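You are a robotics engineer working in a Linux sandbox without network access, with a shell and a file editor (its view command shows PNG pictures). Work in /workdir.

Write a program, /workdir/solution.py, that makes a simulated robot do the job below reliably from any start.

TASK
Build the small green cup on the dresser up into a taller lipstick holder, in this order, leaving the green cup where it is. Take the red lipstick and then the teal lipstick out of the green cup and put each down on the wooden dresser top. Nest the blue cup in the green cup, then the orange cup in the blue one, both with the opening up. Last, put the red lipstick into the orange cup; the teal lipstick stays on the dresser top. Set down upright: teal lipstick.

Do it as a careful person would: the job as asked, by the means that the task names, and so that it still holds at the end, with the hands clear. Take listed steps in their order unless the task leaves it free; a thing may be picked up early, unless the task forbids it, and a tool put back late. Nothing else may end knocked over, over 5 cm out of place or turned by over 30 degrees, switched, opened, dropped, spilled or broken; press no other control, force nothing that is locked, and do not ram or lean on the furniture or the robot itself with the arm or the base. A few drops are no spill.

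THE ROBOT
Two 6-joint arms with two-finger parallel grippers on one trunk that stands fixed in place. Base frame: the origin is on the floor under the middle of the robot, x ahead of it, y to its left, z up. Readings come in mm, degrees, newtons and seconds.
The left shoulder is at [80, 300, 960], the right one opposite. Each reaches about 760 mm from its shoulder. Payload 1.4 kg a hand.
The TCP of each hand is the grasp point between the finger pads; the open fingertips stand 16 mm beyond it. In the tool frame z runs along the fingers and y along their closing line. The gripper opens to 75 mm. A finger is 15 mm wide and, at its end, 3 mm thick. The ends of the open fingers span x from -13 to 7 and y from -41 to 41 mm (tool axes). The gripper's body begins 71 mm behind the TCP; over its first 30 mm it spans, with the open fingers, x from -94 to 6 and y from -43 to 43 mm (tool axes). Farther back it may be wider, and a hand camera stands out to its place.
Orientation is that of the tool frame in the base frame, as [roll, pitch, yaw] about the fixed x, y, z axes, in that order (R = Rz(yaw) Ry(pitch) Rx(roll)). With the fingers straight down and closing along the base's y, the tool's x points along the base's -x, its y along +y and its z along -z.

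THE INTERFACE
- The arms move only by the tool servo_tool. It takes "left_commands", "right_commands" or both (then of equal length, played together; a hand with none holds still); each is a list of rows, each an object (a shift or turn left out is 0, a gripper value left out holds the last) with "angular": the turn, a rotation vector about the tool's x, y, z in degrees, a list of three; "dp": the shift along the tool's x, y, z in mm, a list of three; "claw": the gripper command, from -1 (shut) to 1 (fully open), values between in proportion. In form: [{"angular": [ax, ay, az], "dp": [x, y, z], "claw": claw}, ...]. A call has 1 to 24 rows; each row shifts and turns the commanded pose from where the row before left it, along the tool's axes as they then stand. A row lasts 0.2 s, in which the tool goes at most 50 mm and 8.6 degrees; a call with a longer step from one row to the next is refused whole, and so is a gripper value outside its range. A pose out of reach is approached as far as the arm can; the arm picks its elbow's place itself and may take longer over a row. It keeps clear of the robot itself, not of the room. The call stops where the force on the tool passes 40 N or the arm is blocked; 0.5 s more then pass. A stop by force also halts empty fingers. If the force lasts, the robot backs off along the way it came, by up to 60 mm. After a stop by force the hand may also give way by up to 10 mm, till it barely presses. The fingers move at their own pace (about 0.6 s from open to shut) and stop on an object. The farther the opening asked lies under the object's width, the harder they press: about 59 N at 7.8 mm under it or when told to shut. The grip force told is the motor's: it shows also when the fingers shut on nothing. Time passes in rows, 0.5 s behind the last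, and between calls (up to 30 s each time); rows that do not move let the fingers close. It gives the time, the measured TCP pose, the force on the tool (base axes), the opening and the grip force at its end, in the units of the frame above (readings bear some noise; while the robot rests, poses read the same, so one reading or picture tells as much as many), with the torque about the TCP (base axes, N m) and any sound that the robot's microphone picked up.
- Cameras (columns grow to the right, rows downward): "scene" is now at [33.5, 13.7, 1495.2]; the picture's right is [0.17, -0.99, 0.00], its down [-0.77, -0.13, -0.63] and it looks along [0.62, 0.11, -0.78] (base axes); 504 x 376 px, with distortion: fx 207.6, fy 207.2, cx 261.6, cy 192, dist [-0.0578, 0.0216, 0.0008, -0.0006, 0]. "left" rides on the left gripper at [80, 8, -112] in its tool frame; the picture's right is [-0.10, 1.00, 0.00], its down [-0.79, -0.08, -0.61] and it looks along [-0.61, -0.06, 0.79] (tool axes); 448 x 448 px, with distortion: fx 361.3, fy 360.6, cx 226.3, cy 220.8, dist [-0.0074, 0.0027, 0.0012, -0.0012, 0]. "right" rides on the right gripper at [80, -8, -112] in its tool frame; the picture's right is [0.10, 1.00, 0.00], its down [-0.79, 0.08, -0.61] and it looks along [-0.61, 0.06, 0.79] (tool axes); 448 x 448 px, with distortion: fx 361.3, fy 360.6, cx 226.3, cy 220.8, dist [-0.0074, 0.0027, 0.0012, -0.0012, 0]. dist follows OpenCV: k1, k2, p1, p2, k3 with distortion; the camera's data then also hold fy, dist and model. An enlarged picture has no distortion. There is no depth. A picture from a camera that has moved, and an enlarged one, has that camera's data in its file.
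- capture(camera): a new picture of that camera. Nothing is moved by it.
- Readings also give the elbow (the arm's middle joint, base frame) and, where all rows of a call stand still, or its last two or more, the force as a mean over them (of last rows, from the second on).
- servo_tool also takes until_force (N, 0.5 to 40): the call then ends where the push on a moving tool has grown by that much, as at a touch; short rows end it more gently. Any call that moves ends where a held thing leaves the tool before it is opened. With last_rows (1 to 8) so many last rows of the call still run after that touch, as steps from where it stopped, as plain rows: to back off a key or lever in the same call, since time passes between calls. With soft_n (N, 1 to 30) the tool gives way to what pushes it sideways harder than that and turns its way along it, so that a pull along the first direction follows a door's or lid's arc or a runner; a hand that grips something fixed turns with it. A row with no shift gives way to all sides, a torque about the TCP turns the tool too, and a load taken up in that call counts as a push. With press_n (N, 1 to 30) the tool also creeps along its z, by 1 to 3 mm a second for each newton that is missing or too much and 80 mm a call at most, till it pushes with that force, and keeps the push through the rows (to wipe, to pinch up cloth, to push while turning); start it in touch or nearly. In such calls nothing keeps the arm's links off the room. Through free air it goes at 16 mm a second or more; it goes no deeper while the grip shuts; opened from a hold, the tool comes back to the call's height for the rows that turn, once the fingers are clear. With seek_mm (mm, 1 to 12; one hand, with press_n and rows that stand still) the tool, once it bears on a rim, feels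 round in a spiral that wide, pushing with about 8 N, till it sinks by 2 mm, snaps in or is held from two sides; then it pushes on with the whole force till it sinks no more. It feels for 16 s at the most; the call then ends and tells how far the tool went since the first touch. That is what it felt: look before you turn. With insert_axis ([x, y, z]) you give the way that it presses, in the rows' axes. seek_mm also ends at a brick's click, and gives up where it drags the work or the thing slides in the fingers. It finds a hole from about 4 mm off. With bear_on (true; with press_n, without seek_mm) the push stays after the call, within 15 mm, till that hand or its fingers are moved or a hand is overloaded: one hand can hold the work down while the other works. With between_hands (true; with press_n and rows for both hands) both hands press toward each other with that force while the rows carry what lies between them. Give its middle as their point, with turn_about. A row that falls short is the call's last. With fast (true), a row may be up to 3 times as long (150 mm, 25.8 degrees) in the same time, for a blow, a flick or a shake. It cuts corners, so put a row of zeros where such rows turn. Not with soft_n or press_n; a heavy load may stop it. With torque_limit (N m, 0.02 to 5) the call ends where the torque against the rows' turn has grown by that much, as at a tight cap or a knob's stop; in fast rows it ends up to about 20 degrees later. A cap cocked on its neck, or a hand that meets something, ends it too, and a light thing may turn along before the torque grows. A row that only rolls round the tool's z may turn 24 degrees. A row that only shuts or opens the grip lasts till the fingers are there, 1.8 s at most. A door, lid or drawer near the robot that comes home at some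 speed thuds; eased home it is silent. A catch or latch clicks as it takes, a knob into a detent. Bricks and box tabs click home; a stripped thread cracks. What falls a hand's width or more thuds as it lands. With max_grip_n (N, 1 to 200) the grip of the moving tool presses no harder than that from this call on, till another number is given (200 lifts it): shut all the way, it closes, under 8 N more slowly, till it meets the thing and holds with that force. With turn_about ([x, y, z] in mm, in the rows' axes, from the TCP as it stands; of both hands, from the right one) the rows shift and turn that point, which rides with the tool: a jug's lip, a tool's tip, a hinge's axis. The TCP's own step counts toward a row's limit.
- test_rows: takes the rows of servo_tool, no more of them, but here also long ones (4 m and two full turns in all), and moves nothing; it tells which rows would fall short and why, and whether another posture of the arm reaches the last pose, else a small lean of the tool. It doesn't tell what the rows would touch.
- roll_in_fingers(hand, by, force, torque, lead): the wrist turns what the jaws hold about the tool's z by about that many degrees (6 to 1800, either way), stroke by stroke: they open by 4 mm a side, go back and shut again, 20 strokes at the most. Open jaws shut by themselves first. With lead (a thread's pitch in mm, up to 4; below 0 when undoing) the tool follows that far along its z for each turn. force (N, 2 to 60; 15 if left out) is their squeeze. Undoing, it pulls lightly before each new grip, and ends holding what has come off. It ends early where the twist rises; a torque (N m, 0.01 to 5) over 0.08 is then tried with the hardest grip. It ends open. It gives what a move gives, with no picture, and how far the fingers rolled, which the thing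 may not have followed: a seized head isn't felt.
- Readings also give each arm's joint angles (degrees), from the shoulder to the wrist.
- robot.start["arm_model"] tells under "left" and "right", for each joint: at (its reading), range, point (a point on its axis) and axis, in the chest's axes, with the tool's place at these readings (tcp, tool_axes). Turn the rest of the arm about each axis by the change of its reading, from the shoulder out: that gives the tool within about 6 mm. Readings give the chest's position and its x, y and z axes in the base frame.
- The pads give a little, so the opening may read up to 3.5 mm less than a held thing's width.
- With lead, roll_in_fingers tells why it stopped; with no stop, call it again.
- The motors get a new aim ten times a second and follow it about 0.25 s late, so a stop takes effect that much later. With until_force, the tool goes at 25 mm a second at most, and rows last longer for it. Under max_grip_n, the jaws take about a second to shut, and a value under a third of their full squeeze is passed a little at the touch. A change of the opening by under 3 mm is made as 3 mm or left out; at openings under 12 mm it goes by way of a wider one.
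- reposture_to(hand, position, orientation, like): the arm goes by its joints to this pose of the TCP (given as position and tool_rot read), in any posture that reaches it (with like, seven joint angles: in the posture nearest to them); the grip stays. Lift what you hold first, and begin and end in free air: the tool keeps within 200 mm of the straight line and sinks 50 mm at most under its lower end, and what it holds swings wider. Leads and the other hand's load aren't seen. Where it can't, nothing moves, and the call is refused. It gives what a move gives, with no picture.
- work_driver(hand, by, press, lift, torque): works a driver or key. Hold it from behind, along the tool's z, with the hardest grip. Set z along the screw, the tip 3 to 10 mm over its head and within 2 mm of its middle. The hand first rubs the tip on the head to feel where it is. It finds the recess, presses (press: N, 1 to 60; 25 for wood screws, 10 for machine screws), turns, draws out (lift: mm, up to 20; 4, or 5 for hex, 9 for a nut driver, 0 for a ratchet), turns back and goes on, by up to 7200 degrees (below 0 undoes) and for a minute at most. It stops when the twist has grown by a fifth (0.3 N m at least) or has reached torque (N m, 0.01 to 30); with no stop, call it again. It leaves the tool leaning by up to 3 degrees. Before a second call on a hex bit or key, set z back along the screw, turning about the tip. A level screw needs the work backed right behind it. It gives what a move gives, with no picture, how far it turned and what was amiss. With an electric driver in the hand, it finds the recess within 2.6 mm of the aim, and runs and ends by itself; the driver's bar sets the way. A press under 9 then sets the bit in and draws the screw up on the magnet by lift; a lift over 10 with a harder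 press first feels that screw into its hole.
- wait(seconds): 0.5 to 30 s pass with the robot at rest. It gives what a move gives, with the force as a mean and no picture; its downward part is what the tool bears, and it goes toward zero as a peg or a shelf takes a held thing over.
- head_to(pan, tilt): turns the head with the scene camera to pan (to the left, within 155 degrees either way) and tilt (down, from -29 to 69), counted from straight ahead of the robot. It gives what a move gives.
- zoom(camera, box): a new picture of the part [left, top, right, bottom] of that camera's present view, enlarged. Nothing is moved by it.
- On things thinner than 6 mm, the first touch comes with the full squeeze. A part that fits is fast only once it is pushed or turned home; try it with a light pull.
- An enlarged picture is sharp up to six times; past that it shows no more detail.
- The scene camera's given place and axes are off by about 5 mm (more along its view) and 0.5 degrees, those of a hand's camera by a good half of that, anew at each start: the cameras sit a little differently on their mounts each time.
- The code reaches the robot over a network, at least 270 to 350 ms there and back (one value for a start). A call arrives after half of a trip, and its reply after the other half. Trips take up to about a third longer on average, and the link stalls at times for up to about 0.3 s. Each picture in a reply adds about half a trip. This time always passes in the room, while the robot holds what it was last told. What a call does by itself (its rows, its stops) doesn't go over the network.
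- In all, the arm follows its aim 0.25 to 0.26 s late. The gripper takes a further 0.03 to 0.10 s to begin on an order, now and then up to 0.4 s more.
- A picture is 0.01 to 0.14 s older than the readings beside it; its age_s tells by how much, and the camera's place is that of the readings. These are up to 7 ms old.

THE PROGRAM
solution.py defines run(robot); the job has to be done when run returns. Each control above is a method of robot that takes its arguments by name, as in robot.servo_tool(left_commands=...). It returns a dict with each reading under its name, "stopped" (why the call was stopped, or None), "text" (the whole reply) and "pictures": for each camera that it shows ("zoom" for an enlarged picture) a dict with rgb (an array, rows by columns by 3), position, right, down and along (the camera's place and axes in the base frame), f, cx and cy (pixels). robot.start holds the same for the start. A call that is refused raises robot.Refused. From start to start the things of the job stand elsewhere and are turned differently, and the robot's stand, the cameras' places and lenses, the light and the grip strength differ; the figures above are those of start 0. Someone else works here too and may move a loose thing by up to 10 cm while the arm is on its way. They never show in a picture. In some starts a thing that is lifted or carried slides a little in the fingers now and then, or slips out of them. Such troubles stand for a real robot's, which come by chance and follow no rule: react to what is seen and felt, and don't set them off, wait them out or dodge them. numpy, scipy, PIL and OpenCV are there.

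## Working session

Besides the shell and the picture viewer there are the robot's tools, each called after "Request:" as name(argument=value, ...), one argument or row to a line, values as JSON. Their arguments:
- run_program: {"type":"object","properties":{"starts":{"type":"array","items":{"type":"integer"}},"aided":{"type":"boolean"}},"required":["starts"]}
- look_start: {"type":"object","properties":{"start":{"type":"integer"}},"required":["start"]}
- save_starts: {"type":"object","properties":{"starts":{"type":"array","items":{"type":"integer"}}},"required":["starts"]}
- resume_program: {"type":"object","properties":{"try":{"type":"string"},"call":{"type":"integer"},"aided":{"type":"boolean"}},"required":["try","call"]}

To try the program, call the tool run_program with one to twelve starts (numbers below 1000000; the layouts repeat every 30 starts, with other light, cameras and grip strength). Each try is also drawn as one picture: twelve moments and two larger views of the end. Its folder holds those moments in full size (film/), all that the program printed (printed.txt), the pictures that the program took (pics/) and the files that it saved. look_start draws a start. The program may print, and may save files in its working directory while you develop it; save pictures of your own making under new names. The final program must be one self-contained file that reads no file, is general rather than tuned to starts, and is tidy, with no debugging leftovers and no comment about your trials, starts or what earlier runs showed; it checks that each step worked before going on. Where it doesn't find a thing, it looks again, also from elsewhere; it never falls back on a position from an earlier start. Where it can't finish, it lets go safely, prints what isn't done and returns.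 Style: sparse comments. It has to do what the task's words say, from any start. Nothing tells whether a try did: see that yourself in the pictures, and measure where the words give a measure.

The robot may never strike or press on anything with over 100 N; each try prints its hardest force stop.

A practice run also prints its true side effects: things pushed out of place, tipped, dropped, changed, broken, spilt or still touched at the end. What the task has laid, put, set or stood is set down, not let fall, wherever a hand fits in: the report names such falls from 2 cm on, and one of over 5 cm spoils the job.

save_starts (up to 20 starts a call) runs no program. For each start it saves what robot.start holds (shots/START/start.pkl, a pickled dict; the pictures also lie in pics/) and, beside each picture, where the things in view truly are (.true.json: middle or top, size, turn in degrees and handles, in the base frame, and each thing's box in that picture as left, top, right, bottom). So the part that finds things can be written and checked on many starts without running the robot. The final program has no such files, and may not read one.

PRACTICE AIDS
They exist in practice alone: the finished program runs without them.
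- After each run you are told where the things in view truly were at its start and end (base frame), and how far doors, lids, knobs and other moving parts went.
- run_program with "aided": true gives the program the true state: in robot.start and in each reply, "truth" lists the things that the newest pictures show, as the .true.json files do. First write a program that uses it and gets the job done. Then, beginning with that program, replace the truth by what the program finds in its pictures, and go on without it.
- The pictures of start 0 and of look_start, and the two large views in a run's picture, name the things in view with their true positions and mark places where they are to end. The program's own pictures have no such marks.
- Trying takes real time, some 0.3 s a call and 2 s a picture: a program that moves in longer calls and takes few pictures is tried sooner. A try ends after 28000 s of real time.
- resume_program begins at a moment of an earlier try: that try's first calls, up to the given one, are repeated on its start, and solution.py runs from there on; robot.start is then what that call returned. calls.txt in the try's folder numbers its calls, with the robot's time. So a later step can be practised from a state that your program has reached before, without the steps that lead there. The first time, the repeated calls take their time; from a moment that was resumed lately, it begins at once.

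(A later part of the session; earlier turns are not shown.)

Request:
run_program(
  starts=[21,23,5,0],
  aided=true,
)

```text
start 21: the program ran to its end; ended at 249 s after 173 calls; force stops 0; side effects: none; picture: runs/011_start21/film.png
truly, at the start (base frame, mm): dressing counter top [580.0, -50.0, 840.0], turned -90.0 degrees; dosing cup middle [544.0, 261.0, 870.0], turned -49.0 degrees; stacking cup middle [557.0, 150.0, 865.0], turned 90.0 degrees; stacking cup middle [568.0, -117.0, 865.0], turned 118.0 degrees; hairbrush middle [560.0, -298.0, 854.0], turned -10.0 degrees; lid middle [545.0, 150.0, 897.0], turned 90.0 degrees; face cloth middle [580.0, 421.0, 846.0], its own corners [[496.0, 477.0, 843.0], [496.0, 473.0, 849.0], [673.0, 449.0, 849.0], [673.0, 453.0, 843.0]], 53% lying open; lid middle [569.0, 150.0, 897.0], turned 90.0 degrees; dresser left top drawer middle [674.0, 517.0, 723.0], slid to 0.0 (shut 0.0, open 335.0); hair dryer middle [807.0, -188.0, 876.0], turned -90.0 degrees; clip-in hair piece middle [572.0, -653.0, 841.0], its own corners [[537.0, -540.0, 841.0], [530.0, -761.0, 841.0], [600.0, -766.0, 842.0], [607.0, -545.0, 841.0]], 100% lying open; bottle steriliser middle [797.0, 341.0, 945.0], turned -102.0 degrees; dresser middle top drawer middle [674.0, -50.0, 723.0], slid to 0.0 (shut 0.0, open 335.0); straightener arm middle [787.0, -500.0, 889.0], turned to -0.0 degrees (shut 0.0, open 8.0); heat-proof mat middle [785.0, -500.0, 842.0], turned -90.0 degrees; bottle steriliser lid middle [798.0, 340.0, 1058.0], turned to -0.0 degrees (shut 0.0, open 100.0)
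truly, at the end (base frame, mm): lipstick middle [557.0, 151.0, 945.0], turned 61.0 degrees; dressing counter top [580.0, -50.0, 840.0], turned -90.0 degrees; lipstick middle [641.0, 264.0, 874.0], turned 104.0 degrees; dosing cup middle [557.0, 150.0, 893.0], turned -66.0 degrees; stacking cup middle [557.0, 150.0, 865.0], turned 87.0 degrees; stacking cup middle [556.0, 151.0, 930.0], turned 140.0 degrees; hairbrush middle [560.0, -298.0, 854.0], turned -10.0 degrees; face cloth middle [580.0, 421.0, 846.0], its own corners [[496.0, 477.0, 843.0], [496.0, 473.0, 849.0], [673.0, 449.0, 849.0], [673.0, 453.0, 843.0]], 53% lying open; lid middle [557.0, 151.0, 962.0], turned 61.0 degrees; lid middle [641.0, 264.0, 891.0], turned 104.0 degrees; steriliser button middle [695.0, 334.0, 866.0], slid to -0.0 (shut 0.0, open 3.0); clip-in hair piece middle [572.0, -653.0, 841.0], its own corners [[537.0, -540.0, 841.0], [530.0, -761.0, 841.0], [600.0, -766.0, 842.0], [607.0, -545.0, 841.0]], 100% lying open; face cloth middle [580.0, 631.0, 846.0], its own corners [[484.0, 663.0, 843.0], [485.0, 660.0, 849.0], [662.0, 683.0, 849.0], [661.0, 686.0, 843.0]], 53% lying open; hot towel cabinet switch middle [696.0, 520.0, 867.0], turned to -0.0 degrees (shut 0.0, open 18.0)
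truly, parts that move: dresser left top drawer slides from 0 (shut) to 335 (open) mm: 0 at the start, 0 to 0 on the way, 0 at the end; dresser middle top drawer slides from 0 (shut) to 335 (open) mm: 0 at the start, 0 to 0 on the way, 0 at the end; straightener arm turns from 0 (shut) to 8 (open) degrees: -0 at the start, -0 to -0 on the way, -0 at the end; bottle steriliser lid turns from 0 (shut) to 100 (open) degrees: -0 at the start, -0 to -0 on the way, -0 at the end; dresser right top drawer slides from 0 (shut) to 335 (open) mm: 0 at the start, 0 to 0 on the way, 0 at the end; hot towel cabinet switch turns from 0 (shut) to 18 (open) degrees: -0 at the start, -0 to -0 on the way, -0 at the end; steriliser button slides from 0 (shut) to 3 (open) mm: -0 at the start, -0 to -0 on the way, -0 at the end; bottle warmer button slides from 0 (shut) to 3 (open) mm: -0 at the start, -0 to -0 on the way, -0 at the end

start 23: the program ran to its end; ended at 158 s after 145 calls; force stops 0; side effects: dose cup tipped; toy cup was pushed out of place; picture: runs/011_start23/film.png
truly, at the start (base frame, mm): dressing counter top [630.0, -100.0, 840.0], turned -90.0 degrees; dosing cup middle [579.0, 251.0, 870.0], turned 23.0 degrees; stacking cup middle [683.0, 59.0, 865.0], turned -13.0 degrees; stacking cup middle [583.0, -78.0, 865.0], turned 72.0 degrees; hairbrush middle [610.0, -348.0, 854.0], turned -10.0 degrees; face cloth middle [630.0, 371.0, 846.0], its own corners [[546.0, 427.0, 843.0], [546.0, 423.0, 849.0], [723.0, 399.0, 849.0], [723.0, 403.0, 843.0]], 53% lying open; face cloth middle [630.0, 581.0, 846.0], its own corners [[534.0, 613.0, 843.0], [535.0, 610.0, 849.0], [712.0, 633.0, 849.0], [711.0, 636.0, 843.0]], 53% lying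 open; lid middle [686.0, 70.0, 897.0], turned -13.0 degrees; lid middle [680.0, 48.0, 897.0], turned -13.0 degrees; dresser left top drawer middle [724.0, 467.0, 723.0], slid to 0.0 (shut 0.0, open 335.0); dresser middle top drawer middle [724.0, -100.0, 723.0], slid to 0.0 (shut 0.0, open 335.0); hair dryer middle [857.0, -238.0, 876.0], turned -90.0 degrees; bottle steriliser middle [847.0, 291.0, 945.0], turned -102.0 degrees; hot towel cabinet door middle [739.0, 578.0, 981.0], turned to 0.0 degrees (shut 0.0, open 110.0)
truly, at the end (base frame, mm): lipstick middle [734.0, 148.0, 880.0], turned 29.0 degrees; dressing counter top [630.0, -100.0, 840.0], turned -90.0 degrees; dosing cup middle [595.0, 194.0, 867.0], turned 19.0 degrees; stacking cup middle [725.0, 141.0, 865.0], turned -23.0 degrees; stacking cup middle [583.0, -78.0, 865.0], turned 72.0 degrees; hairbrush middle [610.0, -348.0, 854.0], turned -10.0 degrees; face cloth middle [630.0, 371.0, 846.0], its own corners [[546.0, 427.0, 843.0], [546.0, 423.0, 849.0], [723.0, 399.0, 849.0], [723.0, 403.0, 843.0]], 53% lying open; face cloth middle [630.0, 581.0, 846.0], its own corners [[534.0, 613.0, 843.0], [535.0, 610.0, 849.0], [712.0, 633.0, 849.0], [711.0, 636.0, 843.0]], 53% lying open
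truly, parts that move: dresser left top drawer slides from 0 (shut) to 335 (open) mm: 0 at the start, 0 to 0 on the way, 0 at the end; dresser middle top drawer slides from 0 (shut) to 335 (open) mm: 0 at the start, 0 to 0 on the way, 0 at the end; hot towel cabinet door turns from 0 (shut) to 110 (open) degrees: 0 at the start, 0 to 0 on the way, 0 at the end; bottle steriliser lid turns from 0 (shut) to 100 (open) degrees: -0 at the start, -0 to -0 on the way, -0 at the end; hot towel cabinet switch turns from 0 (shut) to 18 (open) degrees: -0 at the start, -0 to -0 on the way, -0 at the end; bottle warmer button slides from 0 (shut) to 3 (open) mm: -0 at the start, -0 to -0 on the way, -0 at the end
Looking again: the blue one is not to be seen.
Looking again: the blue one is not to be seen.
Looking again: the blue one is not to be seen.
Looking again: the blue one is not to be seen.
Looking again: the blue one is not to be seen.
Looking again: the blue one is not to be seen.
Looking again: the blue one is not to be seen.
Looking again: the blue one is not to be seen.

start 5: the program ran to its end; ended at 156 s after 102 calls; force stops 0; side effects: none; picture: runs/011_start5/film.png
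truly, at the start (base frame, mm): dressing counter top [530.0, -100.0, 840.0], turned -90.0 degrees; dosing cup middle [483.0, 94.0, 870.0], turned -18.0 degrees; stacking cup middle [483.0, -34.0, 865.0], turned -85.0 degrees; stacking cup middle [512.0, -129.0, 865.0], turned -69.0 degrees; hairbrush middle [510.0, -348.0, 854.0], turned -10.0 degrees; face cloth middle [530.0, 371.0, 846.0], its own corners [[446.0, 427.0, 843.0], [446.0, 423.0, 849.0], [623.0, 399.0, 849.0], [623.0, 403.0, 843.0]], 53% lying open; lid middle [472.0, -35.0, 897.0], turned -85.0 degrees; lid middle [494.0, -33.0, 897.0], turned -85.0 degrees; face cloth middle [530.0, 581.0, 846.0], its own corners [[434.0, 613.0, 843.0], [435.0, 610.0, 849.0], [612.0, 633.0, 849.0], [611.0, 636.0, 843.0]], 53% lying open; dresser left top drawer middle [624.0, 467.0, 723.0], slid to 0.0 (shut 0.0, open 335.0); hair dryer middle [757.0, -238.0, 876.0], turned -90.0 degrees; dresser middle top drawer middle [624.0, -100.0, 723.0], slid to 0.0 (shut 0.0, open 335.0); bottle steriliser middle [747.0, 291.0, 945.0], turned -102.0 degrees; hot towel cabinet door middle [639.0, 578.0, 981.0], turned to 0.0 degrees (shut 0.0, open 110.0); bottle steriliser lid middle [748.0, 290.0, 1058.0], turned to -0.0 degrees (shut 0.0, open 100.0); dresser left second drawer middle [622.0, 467.0, 577.0], slid to 0.0 (shut 0.0, open 335.0)
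truly, at the end (base frame, mm): lipstick middle [585.0, -176.0, 874.0], turned -76.0 degrees; dressing counter top [530.0, -100.0, 840.0], turned -90.0 degrees; lipstick middle [566.0, 46.0, 874.0], turned -69.0 degrees; dosing cup middle [481.0, -36.0, 895.0], turned -33.0 degrees; stacking cup middle [481.0, -36.0, 865.0], turned -85.0 degrees; stacking cup middle [512.0, -129.0, 865.0], turned -69.0 degrees; lid middle [566.0, 46.0, 891.0], turned -69.0 degrees; hairbrush middle [510.0, -348.0, 854.0], turned -10.0 degrees; lid middle [585.0, -176.0, 891.0], turned -76.0 degrees; dresser middle top drawer middle [624.0, -100.0, 723.0], slid to 0.0 (shut 0.0, open 335.0); face cloth middle [530.0, 371.0, 846.0], its own corners [[446.0, 427.0, 843.0], [446.0, 423.0, 849.0], [623.0, 399.0, 849.0], [623.0, 403.0, 843.0]], 53% lying open; bottle warmer middle [776.0, 99.0, 900.0], turned -75.0 degrees; clip-in hair piece middle [522.0, -703.0, 841.0], its own corners [[487.0, -590.0, 841.0], [480.0, -811.0, 841.0], [550.0, -816.0, 842.0], [557.0, -595.0, 841.0]], 100% lying open; hair dryer middle [757.0, -238.0, 876.0], turned -90.0 degrees; bottle steriliser middle [747.0, 291.0, 945.0], turned -102.0 degrees
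truly, parts that move: dresser left top drawer slides from 0 (shut) to 335 (open) mm: 0 at the start, 0 to 0 on the way, 0 at the end; dresser middle top drawer slides from 0 (shut) to 335 (open) mm: 0 at the start, 0 to 0 on the way, 0 at the end; hot towel cabinet door turns from 0 (shut) to 110 (open) degrees: 0 at the start, 0 to 0 on the way, 0 at the end; bottle steriliser lid turns from 0 (shut) to 100 (open) degrees: -0 at the start, -0 to -0 on the way, -0 at the end; dresser left second drawer slides from 0 (shut) to 335 (open) mm: 0 at the start, 0 to 0 on the way, 0 at the end; straightener arm turns from 0 (shut) to 8 (open) degrees: -0 at the start, -0 to -0 on the way, -0 at the end; dresser middle second drawer slides from 0 (shut) to 335 (open) mm: 0 at the start, 0 to 0 on the way, 0 at the end; steriliser button slides from 0 (shut) to 3 (open) mm: -0 at the start, -0 to -0 on the way, -0 at the end
Looking again: the left arm was stopped (left hand out of reach, approached as far as the arm can).
Traceback (most recent call last):
  File "solution.py", line 1186, in work
    self.transfer(*step)
    ~~~~~~~~~~~~~^^^^^^^
  File "solution.py", line 1091, in transfer
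    self.take(arm, thing, pick)
    ~~~~~~~~~^^^^^^^^^^^^^^^^^^
  File "solution.py", line 1214, in g
    r = f(self, *a, **k)
  File "solution.py", line 1112, in take
    arm.move(self.plan.route(arm, goal(STANDOFF + 15)))
    ~~~~~~~~^^^^^^^^^^^^^^^^^^^^^^^^^^^^^^^^^^^^^^^^^^^
  File "solution.py", line 1214, in g
    r = f(self, *a, **k)
  File "solution.py", line 574, in move
    raise Setback(f"the {self.side} arm was stopped ({stopped})")
<run_path>.Setback: the left arm was stopped (left hand out of reach, approached as far as the arm can)

During handling of the above exception, another exception occurred:

Traceback (most recent call last):
  File "solution.py", line 1255, in run
    _run(spy)
    ~~~~^^^^^
  File "solution.py", line 1193, in run
    Job(robot).work()
    ~~~~~~~~~~~~~~~^^
  File "solution.py", line 1189, in work
    self.recover()
    ~~~~~~~~~~~~^^
  File "solution.py", line 1174, in recover
    arm.move([here.shifted(-40 * here.axes[:, 2])], pace=12)
    ~~~~~~~~^^^^^^^^^^^^^^^^^^^^^^^^^^^^^^^^^^^^^^^^^^^^^^^^
  File "solution.py", line 1214, in g
    r = f(self, *a, **k)
  File "solution.py", line 574, in move
    raise Setback(f"the {self.side} arm was stopped ({stopped})")
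<run_path>.Setback: the left arm was stopped (left hand out of reach, approached as far as the arm can)

start 0: the program ran to its end; ended at 252 s after 166 calls; force stops 0; side effects: none; picture: runs/011_start0/film.png
truly, at the start (base frame, mm): dressing counter top [630.0, -50.0, 840.0], turned -90.0 degrees; dosing cup middle [667.0, 269.0, 870.0], turned -137.0 degrees; stacking cup middle [649.0, 127.0, 865.0], turned -119.0 degrees; stacking cup middle [586.0, -38.0, 865.0], turned -26.0 degrees; hairbrush middle [610.0, -298.0, 854.0], turned -10.0 degrees; face cloth middle [630.0, 421.0, 846.0], its own corners [[546.0, 477.0, 843.0], [546.0, 473.0, 849.0], [723.0, 449.0, 849.0], [723.0, 453.0, 843.0]], 53% lying open; lid middle [639.0, 133.0, 897.0], turned -119.0 degrees; lid middle [659.0, 121.0, 897.0], turned -119.0 degrees; dresser left top drawer middle [724.0, 517.0, 723.0], slid to 0.0 (shut 0.0, open 335.0); hair dryer middle [857.0, -188.0, 876.0], turned -90.0 degrees; dresser middle top drawer middle [724.0, -50.0, 723.0], slid to 0.0 (shut 0.0, open 335.0); bottle steriliser middle [847.0, 341.0, 945.0], turned -102.0 degrees
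truly, at the end (base frame, mm): lipstick middle [649.0, 128.0, 938.0], turned -127.0 degrees; dressing counter top [630.0, -50.0, 840.0], turned -90.0 degrees; lipstick middle [751.0, 236.0, 874.0], turned -97.0 degrees; dosing cup middle [651.0, 125.0, 893.0], turned -156.0 degrees; stacking cup middle [651.0, 126.0, 865.0], turned -121.0 degrees; stacking cup middle [651.0, 125.0, 923.0], turned -13.0 degrees; hairbrush middle [610.0, -298.0, 854.0], turned -10.0 degrees; face cloth middle [630.0, 421.0, 846.0], its own corners [[546.0, 477.0, 843.0], [546.0, 473.0, 849.0], [723.0, 449.0, 849.0], [723.0, 453.0, 843.0]], 53% lying open; lid middle [649.0, 128.0, 955.0], turned -127.0 degrees; face cloth middle [630.0, 631.0, 846.0], its own corners [[534.0, 663.0, 843.0], [535.0, 660.0, 849.0], [712.0, 683.0, 849.0], [711.0, 686.0, 843.0]], 53% lying open
truly, parts that move: dresser left top drawer slides from 0 (shut) to 335 (open) mm: 0 at the start, 0 to 0 on the way, 0 at the end; dresser middle top drawer slides from 0 (shut) to 335 (open) mm: 0 at the start, 0 to 0 on the way, 0 at the end; steriliser button slides from 0 (shut) to 3 (open) mm: -0 at the start, -0 to -0 on the way, -0 at the end; bottle steriliser lid turns from 0 (shut) to 100 (open) degrees: -0 at the start, -0 to -0 on the way, -0 at the end; bottle warmer button slides from 0 (shut) to 3 (open) mm: -0 at the start, -0 to -0 on the way, -0 at the end; hair dryer switch turns from 0 (shut) to 18 (open) degrees: -0 at the start, -0 to -0 on the way, -0 at the end; dresser middle second drawer slides from 0 (shut) to 335 (open) mm: 0 at the start, 0 to 0 on the way, 0 at the end; hot towel cabinet door turns from 0 (shut) to 110 (open) degrees: 0 at the start, 0 to 0 on the way, 0 at the end
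Looking again: the red one is not where it was.
Looking again: the red one is not where it was.
Looking again: the orange one is not where it was.
```

```bash
cd /workdir/runs; head -45 011_start23/trace.txt | cut -c1-230; echo; tail -22 011_start5/trace.txt | grep '^ *\[' | cut -c1-230; grep -n "survey\|took\|setback" 011_start5/trace.txt | cut -c1-230
```

```text
[1]     move 1 miss [-0.2, -0.3, 0.5] 0.4
[2]     move 1 miss [0.7, 0.2, 1.3] 0.8
[9] survey green:None[685.2, 63.8, 864.7]/0 blue:None[580.5, 255.7, 869.2]/0 orange:None[586.2, -74.4, 864.2]/0 teal:green[680.8, 52.2, 883.6]/0 red:green[686.1, 75.1, 883.4]/0
[10]     move 1 miss [0.2, 0.7, -0.8] 0.3
[11]   look True [643.5, 149.1, 947.3] az -51 tilt 64 err [4.2, 7.4, -10.2] sc [0.97, 0.91, 0.95] chi 1
[12]     move 1 miss [1.0, -0.5, 1.1] 0.4
[13]   look True [663.2, 107.2, 928.6] az -52 tilt 65 err [5.1, 7.7, -10.7] sc [0.95, 0.9, 0.96] chi 0
[14]     move 1 miss [0.0, 1.1, -0.4] 0.2
[15]   look True [676.9, 88.2, 915.7] az -52 tilt 65 err [5.4, 8.1, -11.2] sc [0.89, 0.95] chi 0
[17]     move 1 miss [-0.9, -0.0, -5.9] 0.7
[18]   look True [674.9, 87.8, 966.6] az -53 tilt 64 err [5.3, 8.4, -11.7] sc [0.98] chi 0 held [20.8, 0.4, 27.2] lean 0.8 [0.97, 1.0, 0.89, 0.59] TRUE-est [-1.4, -5.6, 0.5] tilt 1
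[18] took red left [677.0, 86.9, 917.8] az -52 tilt 65 opening 20.4
[19]     move 1 miss [-0.2, -0.4, 0.1] 0.1
[20]   look False [708.3, 156.7, 937.5] az -8 tilt 65 err [2.7, 10.1, -11.8] held [20.8, 0.4, 27.2] lean 0.1 [0.72, 0.73, 0.49, 0.19] TRUE-est [-0.9, -6.8, 1.5] tilt 1
[21]     move 1 miss [2.7, -0.5, 12.8] 1.9
[22]   look False [711.5, 156.1, 929.2] az -8 tilt 66 err [2.8, 10.1, -12.0] held [20.8, 0.4, 27.2] lean 1.9 [0.62, 0.63, 0.81, 0.31] TRUE-est [-0.6, -7.0, 2.2] tilt 2
[25]     lower True of 35.8: [1.2, 1.1, 1.0] middle [731.1, 153.4, 900.4]
[27]     move 1 miss [-1.8, 0.3, -5.2] 1.1
[27] let go at [725.0, 155.0, 877.5] in None
[28]     move 1 miss [-0.6, -0.2, 1.0] 0.1
[40] survey green:None[727.2, 145.8, 864.6]/0 orange:None[586.3, -74.4, 864.2]/0 teal:green[721.6, 135.4, 883.7]/0 red:green[734.5, 153.4, 883.5]/0
Looking again: the blue one is not to be seen.
[55] survey green:None[727.0, 146.0, 864.6]/0 orange:None[586.1, -74.2, 864.2]/0 teal:green[721.4, 135.6, 883.8]/0 red:green[734.3, 153.5, 883.5]/0
Looking again: the blue one is not to be seen.
[70] survey green:None[727.0, 146.1, 864.6]/0 orange:None[586.1, -74.2, 864.2]/0 teal:green[721.4, 135.7, 883.7]/0 red:green[734.2, 153.6, 883.4]/0
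Looking again: the blue one is not to be seen.
[85] survey green:None[727.3, 146.0, 864.6]/0 orange:None[586.1, -74.1, 864.2]/0 teal:green[721.5, 135.5, 883.8]/0 red:green[734.5, 153.5, 883.5]/0
Looking again: the blue one is not to be seen.
[100] survey green:None[727.2, 146.0, 864.6]/0 orange:None[586.3, -74.3, 864.2]/0 teal:green[721.6, 135.5, 883.7]/0 red:green[734.5, 153.5, 883.4]/0
Looking again: the blue one is not to be seen.
[115] survey green:None[727.2, 145.8, 864.6]/0 orange:None[586.1, -74.2, 864.2]/0 teal:green[721.7, 135.5, 883.7]/0 red:green[734.5, 153.4, 883.5]/0
Looking again: the blue one is not to be seen.
[130] survey green:None[727.0, 146.1, 864.6]/0 orange:None[586.1, -74.1, 864.2]/0 teal:green[721.4, 135.7, 883.8]/0 red:green[734.3, 153.7, 883.4]/0
Looking again: the blue one is not to be seen.
[145] survey green:None[727.2, 145.8, 864.6]/0 orange:None[586.2, -74.2, 864.2]/0 teal:green[721.6, 135.3, 883.8]/0 red:green[734.4, 153.4, 883.5]/0
Looking again: the blue one is not to be seen.

3:[8] survey green:None[488.8, -32.6, 864.7]/0 blue:None[489.7, 96.0, 869.3]/0 orange:None[518.2, -128.0, 864.2]/0 teal:green[475.7, -33.8, 883.6]/0 red:green[499.1, -31.6, 883.2]/0
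19:[24] took red right [493.5, -32.4, 922.5] az 8 tilt 35 opening 20.2
28:[41] survey green:None[488.7, -32.6, 864.6]/0 blue:None[489.7, 96.0, 869.2]/0 orange:None[518.2, -128.0, 864.2]/0 teal:green[475.6, -33.7, 883.7]/0 red:None[590.7, -174.6, 877.4]/0
37:[50] took teal left [471.1, -30.3, 916.9] az -37 tilt 35 opening 20.2
46:[66] survey green:None[485.7, -31.4, 864.5]/0 blue:None[489.7, 96.0, 869.2]/0 orange:None[518.2, -128.0, 864.2]/0 teal:None[572.1, 48.1, 877.3]/0 red:None[590.7, -174.7, 877.4]/0
58:[78] took blue left [484.5, 98.2, 896.2] az -22 tilt 35 opening 57.4
71:[97] survey green:None[487.1, -34.5, 864.6]/0 blue:green[486.1, -34.2, 895.5]/0 orange:None[518.2, -128.0, 864.2]/0 teal:green[476.1, -28.0, 883.6]/25 red:None[590.7, -174.7, 877.4]/0
72:  [99] move setback: the left arm was stopped (left hand out of reach, approached as far as the arm can) 
73:  [99] take setback: the left arm was stopped (left hand out of reach, approached as far as the arm can) 
75:  [102] move setback: the left arm was stopped (left hand out of reach, approached as far as the arm can) 
```

View /workdir/runs/011_start23/film.png

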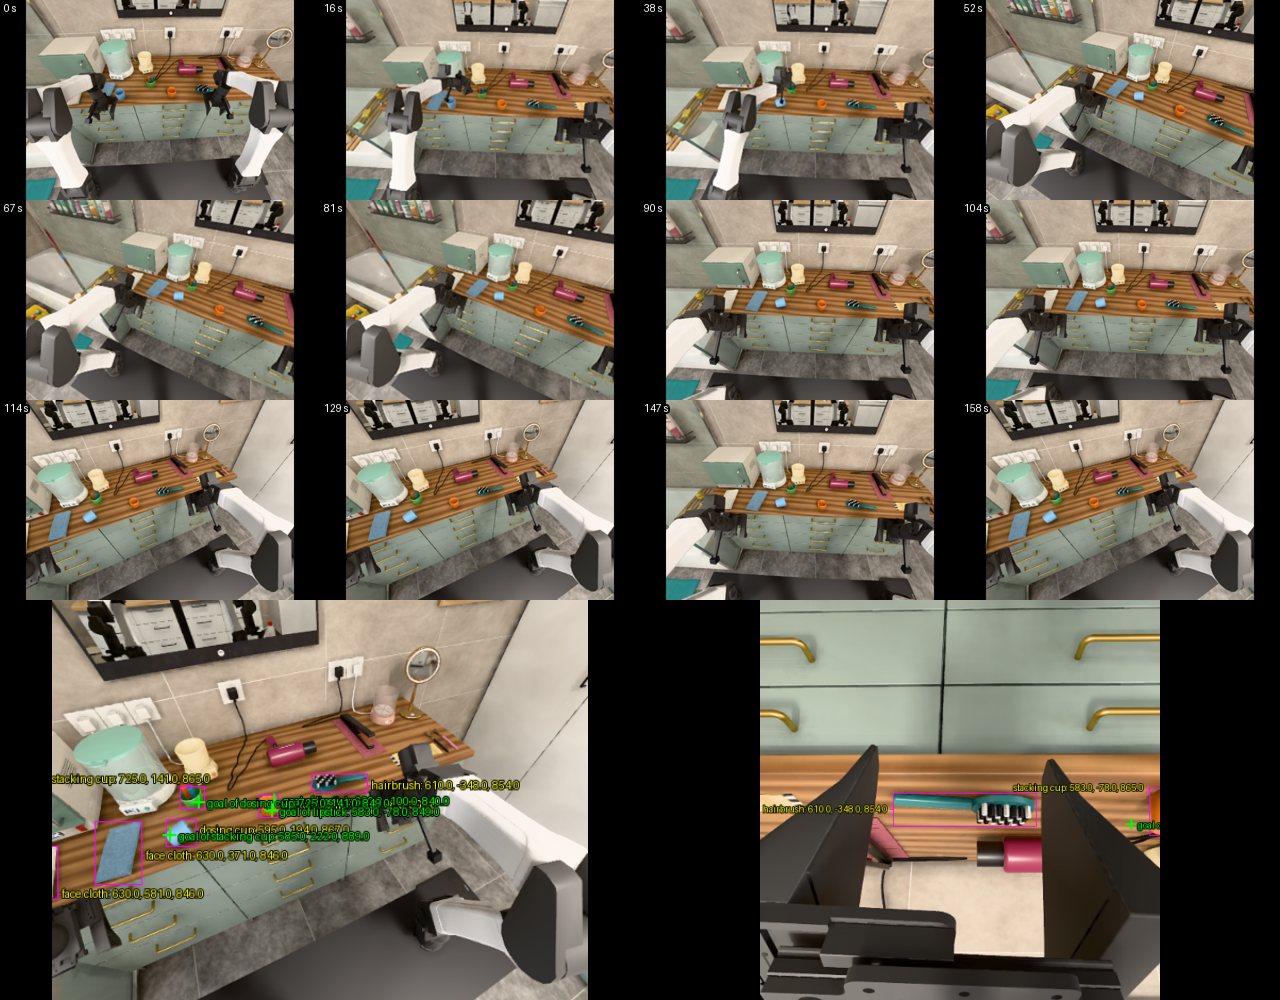

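```bash
cd /workdir/dev; wc -l p*.py wrap.py dbg.py; cat p0_base.py p1_things.py p2_vision.py
```

```text
  104 p0_base.py
  125 p1_things.py
  200 p2_vision.py
   39 p3_hand.py
  233 p4_arm.py
  183 p5_survey.py
  165 p6_plan.py
  144 p7_job.py
   71 wrap.py
   61 dbg.py
 1325 total
"""Builds the green cup up into a lipstick holder.

The head camera keeps a model of the five things. Each grasp and set-down is planned on that model
and then steered by the hand camera, since the hand is not quite where the motors say it is.
"""
import copy

import cv2
import numpy as np
from scipy import ndimage
from scipy.spatial.transform import Rotation

TABLE = 840.0
UP = np.array([0.0, 0.0, 1.0])


def unit(v):
    v = np.asarray(v, float)
    return v / np.maximum(np.linalg.norm(v, axis=-1, keepdims=True), 1e-9)


def norm(v):
    return float(np.linalg.norm(v))


def turn(vector):
    return Rotation.from_rotvec(vector).as_matrix()


def turn_vector(matrix):
    return Rotation.from_matrix(matrix).as_rotvec()


def turn_onto(a, b):
    axis = np.cross(a, b)
    if norm(axis) < 1e-6:
        axis = across(a)[0] * 1e-9
    return turn(unit(axis) * np.arctan2(norm(axis), a @ b))


def across(axis):
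    first = unit(np.cross(axis, UP if abs(axis[2]) < 0.9 else [1.0, 0.0, 0.0]))
    return first, np.cross(axis, first)


def angle(a, b):
    return float(np.degrees(np.arctan2(norm(np.cross(a, b)), a @ b)))


def doubt(shift, degrees):
    """The covariance of a shift and a turn."""
    return np.diag(np.r_[np.ones(3) * shift, np.radians(np.ones(3) * degrees)]) ** 2


def shortfall(have, want):
    """A cost: 0 with the wanted margin, 1 with none, and steeply more below that."""
    return np.maximum(1 - have / want, 0) ** 2 + 6 * np.maximum(-have / want, 0)


def heading(degrees):
    return np.array([np.cos(np.radians(degrees)), np.sin(np.radians(degrees)), 0.0])


def tool_axes(azimuth, tilt):
    """Fingers `tilt` degrees up from straight down, toward `azimuth`, closing level."""
    z = heading(azimuth) * np.sin(np.radians(tilt)) - UP * np.cos(np.radians(tilt))
    y = heading(azimuth + 90)
    return np.column_stack([np.cross(y, z), y, z])


class Pose:
    def __init__(self, p, axes):
        self.p, self.axes = np.array(p, float), np.array(axes, float)

    def __matmul__(self, other):
        return Pose(self.p + self.axes @ other.p, self.axes @ other.axes)

    def inverse(self):
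        return Pose(-self.axes.T @ self.p, self.axes.T)

    def apply(self, points):
        return np.asarray(points, float) @ self.axes.T + self.p

    def shifted(self, by):
        return Pose(self.p + by, self.axes)

    def displaced(self, twist):
        return Pose(self.p + twist[:3], turn(twist[3:]) @ self.axes)

    def twist_to(self, other):
        return np.r_[other.p - self.p, turn_vector(other.axes @ self.axes.T)]

    def toward(self, other, part):
        spin = turn_vector(self.axes.T @ other.axes)
        return Pose(self.p + part * (other.p - self.p), self.axes @ turn(part * spin))

    def gap(self, other):
        return norm(other.p - self.p), np.degrees(norm(turn_vector(self.axes.T @ other.axes)))


class Setback(Exception):
    """A step has failed; the job goes on from a fresh look."""


# The things are bodies of revolution; a profile lists (radius, height) from the foot's middle round.
def cup_profile(foot, rim, height, wall):
    return [(0, 0), (foot - 2, 0), (foot, 2), (rim, height - 0.5), (rim - 0.5, height),
            (rim - wall, height), (foot - wall, 2.5), (0, 2.5)]


LIPSTICK = [(0, 0), (9.8, 0), (10.4, 0.8), (10.4, 73.5), (8.9, 75), (0, 75)]
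CAP_LENGTH = 48.0
PROFILES = {"green": cup_profile(26.8, 33, 49.2, 2.9), "blue": cup_profile(25.2, 30, 58.3, 3.3),
            "orange": cup_profile(23.2, 29, 48.3, 3.7), "red": LIPSTICK, "teal": LIPSTICK}
CUPS, LIPSTICKS = ("green", "blue", "orange"), ("red", "teal")
# How far above a cup's foot the next cup comes to rest in it.
SEAT = {("blue", "green"): 24.5, ("orange", "blue"): 42.0, ("orange", "green"): 6.0}
FLOOR = 6.0


class Thing:
    def __init__(self, name, middle, axis=UP):
        self.name, self.middle, self.axis = name, np.array(middle, float), unit(axis)
        self.profile = np.array(PROFILES[name], float)
        self.radius, self.height = self.profile.max(axis=0)
        self.profile[:, 1] -= self.height / 2
        self.holder = None
        self.doubt = doubt(1.5, 0.3)

    @property
    def top(self):
        return self.middle + self.axis * self.height / 2

    @property
    def foot(self):
        return self.middle - self.axis * self.height / 2

    @property
    def lean(self):
        return angle(self.axis, UP)

    def moved(self, pose):
        other = copy.copy(self)
        other.middle, other.axis = pose.apply(self.middle), pose.axes @ self.axis
        return other

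    def with_doubt(self, shift, degrees):
        other = copy.copy(self)
        other.doubt = doubt(shift, degrees)
        return other

    def seat(self, name):
        """Where the middle of that thing lies when it is in this cup."""
        height = max(h for r, h in PROFILES[name])
        return self.foot + self.axis * (SEAT.get((name, self.name), FLOOR) + height / 2)

    def distance(self, points):
        """How far the points are from the thing, taken as solid."""
        local = points - self.middle
        h = local @ self.axis
        radius = np.interp(h, [-self.height / 2, self.height / 2], [self.profile[2, 0], self.radius])
        side = np.sqrt(np.maximum((local * local).sum(axis=-1) - h * h, 0)) - radius
        end = np.abs(h) - self.height / 2
        return np.hypot(np.maximum(side, 0), np.maximum(end, 0)) + np.minimum(np.maximum(side, end), 0)

    def ring(self, phases):
        a, b = across(self.axis)
        return np.outer(np.cos(phases), a) + np.outer(np.sin(phases), b)

    def corners(self, count=16):
        ring = self.ring(np.arange(count) * 2 * np.pi / count)
        return np.vstack([self.middle + r * ring + h * self.axis for r, h in self.profile if r > 0])

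    def hit(self, origin, rays):
        """The multiple of each ray at which it first meets the surface."""
        start = origin - self.middle
        h0, dh = start @ self.axis, rays @ self.axis
        p0, dp = start - h0 * self.axis, rays - np.outer(dh, self.axis)
        pp, pd, dd = p0 @ p0, dp @ p0, (dp * dp).sum(axis=1)
        first = np.full(len(rays), np.inf)
        with np.errstate(all="ignore"):
            for (r1, h1), (r2, h2) in zip(self.profile, self.profile[1:]):
                if h1 == h2:
                    t = (h1 - h0) / dh
                    r = np.sqrt(pp + 2 * t * pd + t * t * dd)
                    found = [(t, (r - r1) * (r - r2) <= 0)]
                else:
                    slope = (r2 - r1) / (h2 - h1)
                    r0, dr = r1 + slope * (h0 - h1), slope * dh
                    a, b = dd - dr * dr, pd - r0 * dr
                    root = np.sqrt(b * b - a * (pp - r0 * r0))
                    found = [(t, (h0 + t * dh - h1) * (h0 + t * dh - h2) <= 0)
                             for t in ((-b - root) / a, (root - b) / a)]
                for t, inside in found:
                    first = np.where(inside & (t > 0) & (t < first), t, first)
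        return first

    def outline(self, eye):
        """Points where the surface turns away from the eye or a cap ends, with tangents and outward normals."""
        local = eye - self.middle
        eye_h = local @ self.axis
        eye_r = local - eye_h * self.axis
        steps = np.diff(self.profile, axis=0)
        normals = unit(np.column_stack([steps[:, 1], -steps[:, 0]]))
        ring = self.ring(np.arange(0, 2 * np.pi, 2.0 / self.radius))
        parts = []
        if self.name in LIPSTICKS:
            seam = self.ring(np.arange(0, 2 * np.pi, 1.2 / self.radius))
            seam = seam[seam @ unit(eye_r) > 0.4]
            parts.append((self.top - CAP_LENGTH * self.axis + (self.radius + 0.3) * seam, np.cross(self.axis, seam),
                          np.tile(-self.axis, (len(seam), 1))))
        for i, (r, h) in enumerate(self.profile[:-1]):
            if i:
                points = self.middle + r * ring + h * self.axis
                before, after = (n[0] * ring + n[1] * self.axis for n in normals[i - 1:i + 1])
                keep = ((eye - points) * before).sum(axis=1) * ((eye - points) * after).sum(axis=1) < 0
                parts.append((points[keep], np.cross(self.axis, ring[keep]), (before + after)[keep]))
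            dr, dh = steps[i]
            cosine = (r + dr / dh * (eye_h - h)) / max(norm(eye_r), 1e-6) if dh > 3 else 1
            if abs(cosine) < 1:
                along = np.linspace(0, 1, int(dh / 2) + 2)[1:-1, None]
                for side in (-1, 1):
                    out = cosine * unit(eye_r) + side * np.sqrt(1 - cosine ** 2) * np.cross(self.axis, unit(eye_r))
                    points = self.middle + (r + along * dr) * out + (h + along * dh) * self.axis
                    parts.append((points, np.tile(dr * out + dh * self.axis, (len(points), 1)),
                                  np.tile(out, (len(points), 1))))
        return [np.vstack(part) for part in zip(*parts)]


def colour_masks(lab):
    """Where the picture shows each colour. Red and orange are told by how they differ from the wood."""
    light, a, b = np.moveaxis(cv2.GaussianBlur(lab, (0, 0), 0.8), 2, 0)
    hue, chroma = np.degrees(np.arctan2(b, a)) % 360, np.hypot(a, b)
    wood = (hue > 55) & (hue < 85) & (chroma > 20) & (a < 26)
    wood_a, wood_b = (np.median(a[wood]), np.median(b[wood])) if wood.any() else (14.0, 34.0)
    warm = (a - wood_a > np.minimum(10, 8 + 0.3 * (b - wood_b))) & (hue > 27) & (hue < 72) & (a > wood_a)
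    red = warm & (light > 33) & (hue < np.degrees(np.arctan2(wood_b, wood_a)) - 14.5 - 0.45 * np.maximum(light - 52, 0))
    return {"green": (hue > 112) & (hue < 168) & (chroma > 8 + 0.25 * light),
            "teal": (hue >= 168) & (hue < 228) & (chroma > 3 + 0.15 * light) & (light < 75),
            "blue": (hue >= 228) & (hue < 295) & (chroma > 6),
            "red": red, "orange": warm & ~red, "warm": warm,
            "wood": (hue > 45) & (hue < 88) & (chroma > 10 + 0.2 * light) & ~warm}


class View:
    def __init__(self, picture):
        self.f = np.array([picture["f"], picture.get("fy", picture["f"])], float)
        self.centre = np.array([picture["cx"], picture["cy"]], float)
        rgb = np.ascontiguousarray(picture["rgb"], np.uint8)
        if "dist" in picture:
            lens = np.array([[self.f[0], 0, self.centre[0]], [0, self.f[1], self.centre[1]], [0, 0, 1]])
            rgb = cv2.undistort(rgb, lens, np.array(picture["dist"], float))
        axes = np.column_stack([picture["right"], picture["down"], picture["along"]])
        self.pose = Pose(picture["position"], Rotation.from_matrix(axes).as_matrix())
        self.rgb, self.size = rgb, np.array(rgb.shape[1::-1])
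        self.lab = cv2.cvtColor(rgb.astype(np.float32) / 255, cv2.COLOR_RGB2Lab)
        self.masks = colour_masks(self.lab)
        self.hidden = np.zeros(rgb.shape[:2], np.uint8)

    def pixels(self, points):
        local = self.pose.inverse().apply(points)
        return self.centre + self.f * local[..., :2] / np.maximum(local[..., 2:], 1.0)

    def rays(self, pixels):
        flat = (np.asarray(pixels, float) - self.centre) / self.f
        return np.concatenate([flat, np.ones_like(flat[..., :1])], axis=-1) @ self.pose.axes.T

    def at_height(self, pixels, z):
        rays = self.rays(pixels)
        return self.pose.p + rays * (z - self.pose.p[2]) / rays[..., 2:]

    def hide(self, points):
        hull = cv2.convexHull(np.clip(self.pixels(points), -5000, 5000).astype(np.int32))
        cv2.fillConvexPoly(self.hidden, hull, 1)

    def mask_of(self, name):
        return self.masks["warm" if name in ("red", "orange") else name]

    def sample(self, image, pixels, border=0):
        grid = pixels.astype(np.float32)
        return cv2.remap(image.astype(np.float32), grid[..., 0], grid[..., 1], cv2.INTER_LINEAR,
                         borderValue=border)

    def first_seen(self, pixels, things, coloured=False):
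        """The index of the thing that each pixel shows, -1 for none (or, if asked, for a lipstick's metal base)."""
        rays = self.rays(pixels.reshape(-1, 2))
        depth = np.array([thing.hit(self.pose.p, rays) for thing in things])
        seen = np.where(np.isfinite(depth.min(axis=0)), depth.argmin(axis=0), -1)
        for i, thing in enumerate(things):
            if coloured and thing.name in LIPSTICKS:
                mine = np.flatnonzero(seen == i)
                points = self.pose.p + rays[mine] * depth[i, mine, None]
                seen[mine[(thing.top - points) @ thing.axis > CAP_LENGTH]] = -1
        return seen.reshape(pixels.shape[:-1])

    def edges(self, thing, things, reach):
        """Looks for the thing's outline within `reach` pixels of where its model puts it.

        Gives the visible outline points, their normals in the picture, the edge found along each
        normal and its weight (0 where there is none).
        """
        points, tangents, outward = thing.outline(self.pose.p)
        rays = points - self.pose.p
        here = self.pixels(points)
        along = unit(self.pixels(points + 0.1 * unit(tangents)) - here)
        normal = along[:, ::-1] * [1, -1]
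        normal *= np.sign(((self.pixels(points + 0.1 * outward) - here) * normal).sum(axis=1))[:, None]
        keep = np.min([other.hit(self.pose.p, rays + 0.2 * unit(outward)) for other in things], axis=0) > 1
        keep &= ((here > 3) & (here < self.size - 4)).all(axis=1) & (rays @ self.pose.axes[:, 2] > 20)
        if keep.any():
            keep &= self.sample(self.hidden, here[:, None])[:, 0] == 0
        points, here, normal, along = points[keep], here[keep], normal[keep], along[keep]
        if not len(points):
            return points, normal, here, np.zeros(0)
        offsets = np.arange(-reach - 3, reach + 3.1, 0.5)
        lines = here[:, None] + offsets[:, None] * normal[:, None]
        colour = np.mean([self.sample(self.lab, lines + side * along[:, None]) for side in (-1, 0, 1)], axis=0)
        change = colour[:, 8:-4] - colour[:, 4:-8]
        strength = np.linalg.norm(change * [0.7, 1, 1], axis=2)
        own = self.sample(self.mask_of(thing.name), lines)
        inner, outer = own[:, :-12], own[:, 12:]
        beyond = self.first_seen(here + 2 * normal, things)
        names = np.array([other.name for other in things] + [""])[beyond]
        inside = names == thing.name
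        alike = ~inside & np.isin(names, ("red", "orange")) & (thing.name in ("red", "orange"))
        score = strength * (0.15 + 0.85 * inner) * np.where(alike[:, None], 1, 1 - 0.85 * outer)
        if thing.name in LIPSTICKS:
            metal = (thing.top - points) @ thing.axis > CAP_LENGTH + 0.5
            score[metal] = 0.4 * strength[metal]
        inside &= thing.name in CUPS
        score[inside] = np.maximum(-change[inside, :, 0], 0)
        score *= self.sample(self.hidden, lines, 1)[:, 6:-6] == 0
        score *= np.exp(-0.5 * (offsets[6:-6] / reach) ** 2)
        best, rows = score.argmax(axis=1), np.arange(len(points))
        peak = np.where(inside[:, None], -change[..., 0], strength)
        for _ in range(3):
            best = np.clip(best, 1, score.shape[1] - 2)
            best += np.argmax([peak[rows, best + k] for k in (-1, 0, 1)], axis=0) - 1
        good = (best > 0) & (best < score.shape[1] - 1) & (score.max(axis=1) > 4)
        best = np.clip(best, 1, score.shape[1] - 2)
        low, middle, high = (peak[rows, best + k] for k in (-1, 0, 1))
        fraction = np.clip(0.5 * (low - high) / np.minimum(low - 2 * middle + high, -1e-6), -1, 1)
        found = here + (offsets[6:-6][best] + 0.5 * fraction)[:, None] * normal
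        return points, normal, found, good * np.clip(score.max(axis=1) / 12, 0, 1) * np.where(inside, 0.5, 1)

    def outline_count(self, thing, things):
        return len(self.edges(thing, things, 2)[0])

    def fit(self, things, others=(), hand=None, mount=None, play=None, reaches=(10, 7, 5, 4, 3, 3, 3)):
        """Moves the things till their outlines lie on the picture's edges.

        A camera on a hand moves too, the hand being thought at `hand` with the covariance `play`.
        Gives for each thing the share of its visible outline that was matched, and how many points that is.
        """
        starts = [(thing.middle.copy(), thing.axis.copy()) for thing in things]
        size = 6 * len(things) + 6
        prior = np.zeros((size, size))
        for i, block in enumerate([thing.doubt for thing in things] + [np.eye(6) * 1e-12 if play is None else play]):
            prior[6 * i:6 * i + 6, 6 * i:6 * i + 6] = np.linalg.inv(block)
        hand, mount = hand or self.pose, mount or Pose(np.zeros(3), np.eye(3))
        for reach in reaches:
            now = self.pose @ mount.inverse()
            rows, misses, weights, owners = [], [], [], []
            for i, thing in enumerate(things):
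                points, normal, found, weight = self.edges(thing, [*things, *others], reach)
                local = self.pose.inverse().apply(points)
                sideways = normal * self.f / local[:, 2:]
                pull = np.column_stack([sideways, -(sideways * local[:, :2]).sum(axis=1) / local[:, 2]]) @ self.pose.axes.T
                row = np.zeros((len(points), size))
                row[:, 6 * i:6 * i + 6] = np.hstack([pull, np.cross(points - thing.middle, pull)])
                row[:, -6:] = -np.hstack([pull, np.cross(points - now.p, pull)])
                rows.append(row)
                misses.append(((found - self.pixels(points)) * normal).sum(axis=1))
                weights.append(weight)
                owners.append(np.full(len(points), i))
            rows, misses, weights, owners = (np.concatenate(v) for v in (rows, misses, weights, owners))
            drift = np.concatenate([np.r_[thing.middle - middle, np.cross(axis, thing.axis)]
                                    for thing, (middle, axis) in zip(things, starts)]
                                   + [hand.twist_to(now)])
            step = np.zeros(size)
            for scale in np.geomspace(reach, max(0.6, reach / 6), 5):
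                robust = weights / (1 + ((misses - rows @ step) / scale) ** 2) ** 2 / (2 * scale) ** 2
                information = prior + rows.T @ (robust[:, None] * rows)
                step = np.linalg.solve(information, rows.T @ (robust * misses) - prior @ drift)
            for i, thing in enumerate(things):
                thing.middle = thing.middle + step[6 * i:6 * i + 3]
                thing.axis = turn(step[6 * i + 3:6 * i + 6]) @ thing.axis
            self.pose = now.displaced(step[-6:]) @ mount
        self.covariance = np.linalg.inv(information)
        matched = (weights > 0) & (np.abs(misses - rows @ step) < 1.5)
        return [(matched[owners == i].sum() / max((owners == i).sum(), 1), int(matched[owners == i].sum()))
                for i in range(len(things))]

    def grid(self, things, margin, step):
        pixels = self.pixels(np.vstack([thing.corners() for thing in things]))
        low = np.clip(pixels.min(axis=0) - margin, -80, self.size + 80)
        high = np.clip(pixels.max(axis=0) + margin, -80, self.size + 80)
        return np.stack(np.meshgrid(*(np.arange(a, b + step, step) for a, b in zip(low, high))), axis=-1)

    def best_shift(self, things, others=(), reach=75, step=3):
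        """The shift in pixels that lays the things best over their colours."""
        grid = self.grid(things, 0, step)
        seen = self.first_seen(grid, [*things, *others], coloured=True)
        pad = int(reach // step)
        wide = np.stack(np.meshgrid(*(grid[0, 0, k] + step * np.arange(-pad, grid.shape[1 - k] + pad)
                                      for k in (0, 1))), axis=-1)
        known = 1 - self.sample(self.hidden, wide, 1)
        score = 0
        for i, thing in enumerate(things):
            votes = (1.6 * self.sample(self.mask_of(thing.name), wide) - 0.6) * known
            score = score + cv2.matchTemplate(votes, (seen == i).astype(np.float32), cv2.TM_CCORR)
        span = np.arange(-pad, pad + 1) * step
        score = score - 2e-5 * max((seen >= 0).sum(), 1) * (span[:, None] ** 2 + span ** 2)
        row, column = np.unravel_index(np.argmax(score), score.shape)
        return np.array([span[column], span[row]], float)

    def overlap(self, thing, others=(), cells=40):
        """How well the thing's model covers the patch of its colour, from 0 to 1."""
        span = np.ptp(self.pixels(thing.corners()), axis=0).max()
        grid = self.grid([thing], 0.2 * span, 1.4 * span / cells)
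        known = self.sample(self.hidden, grid, 1) == 0
        seen = self.first_seen(grid, [thing, *others], coloured=True)
        own = (self.sample(self.mask_of(thing.name), grid) > 0.5) & known & (seen < 1)
        foreign = sum(self.sample(self.masks[name], grid) for name in PROFILES if name != thing.name) > 0.5
        mine = (seen == 0) & known
        covering = mine & foreign & ~own
        return (mine & own).sum() / max((mine | own).sum() - 0.8 * covering.sum(), 10)
```

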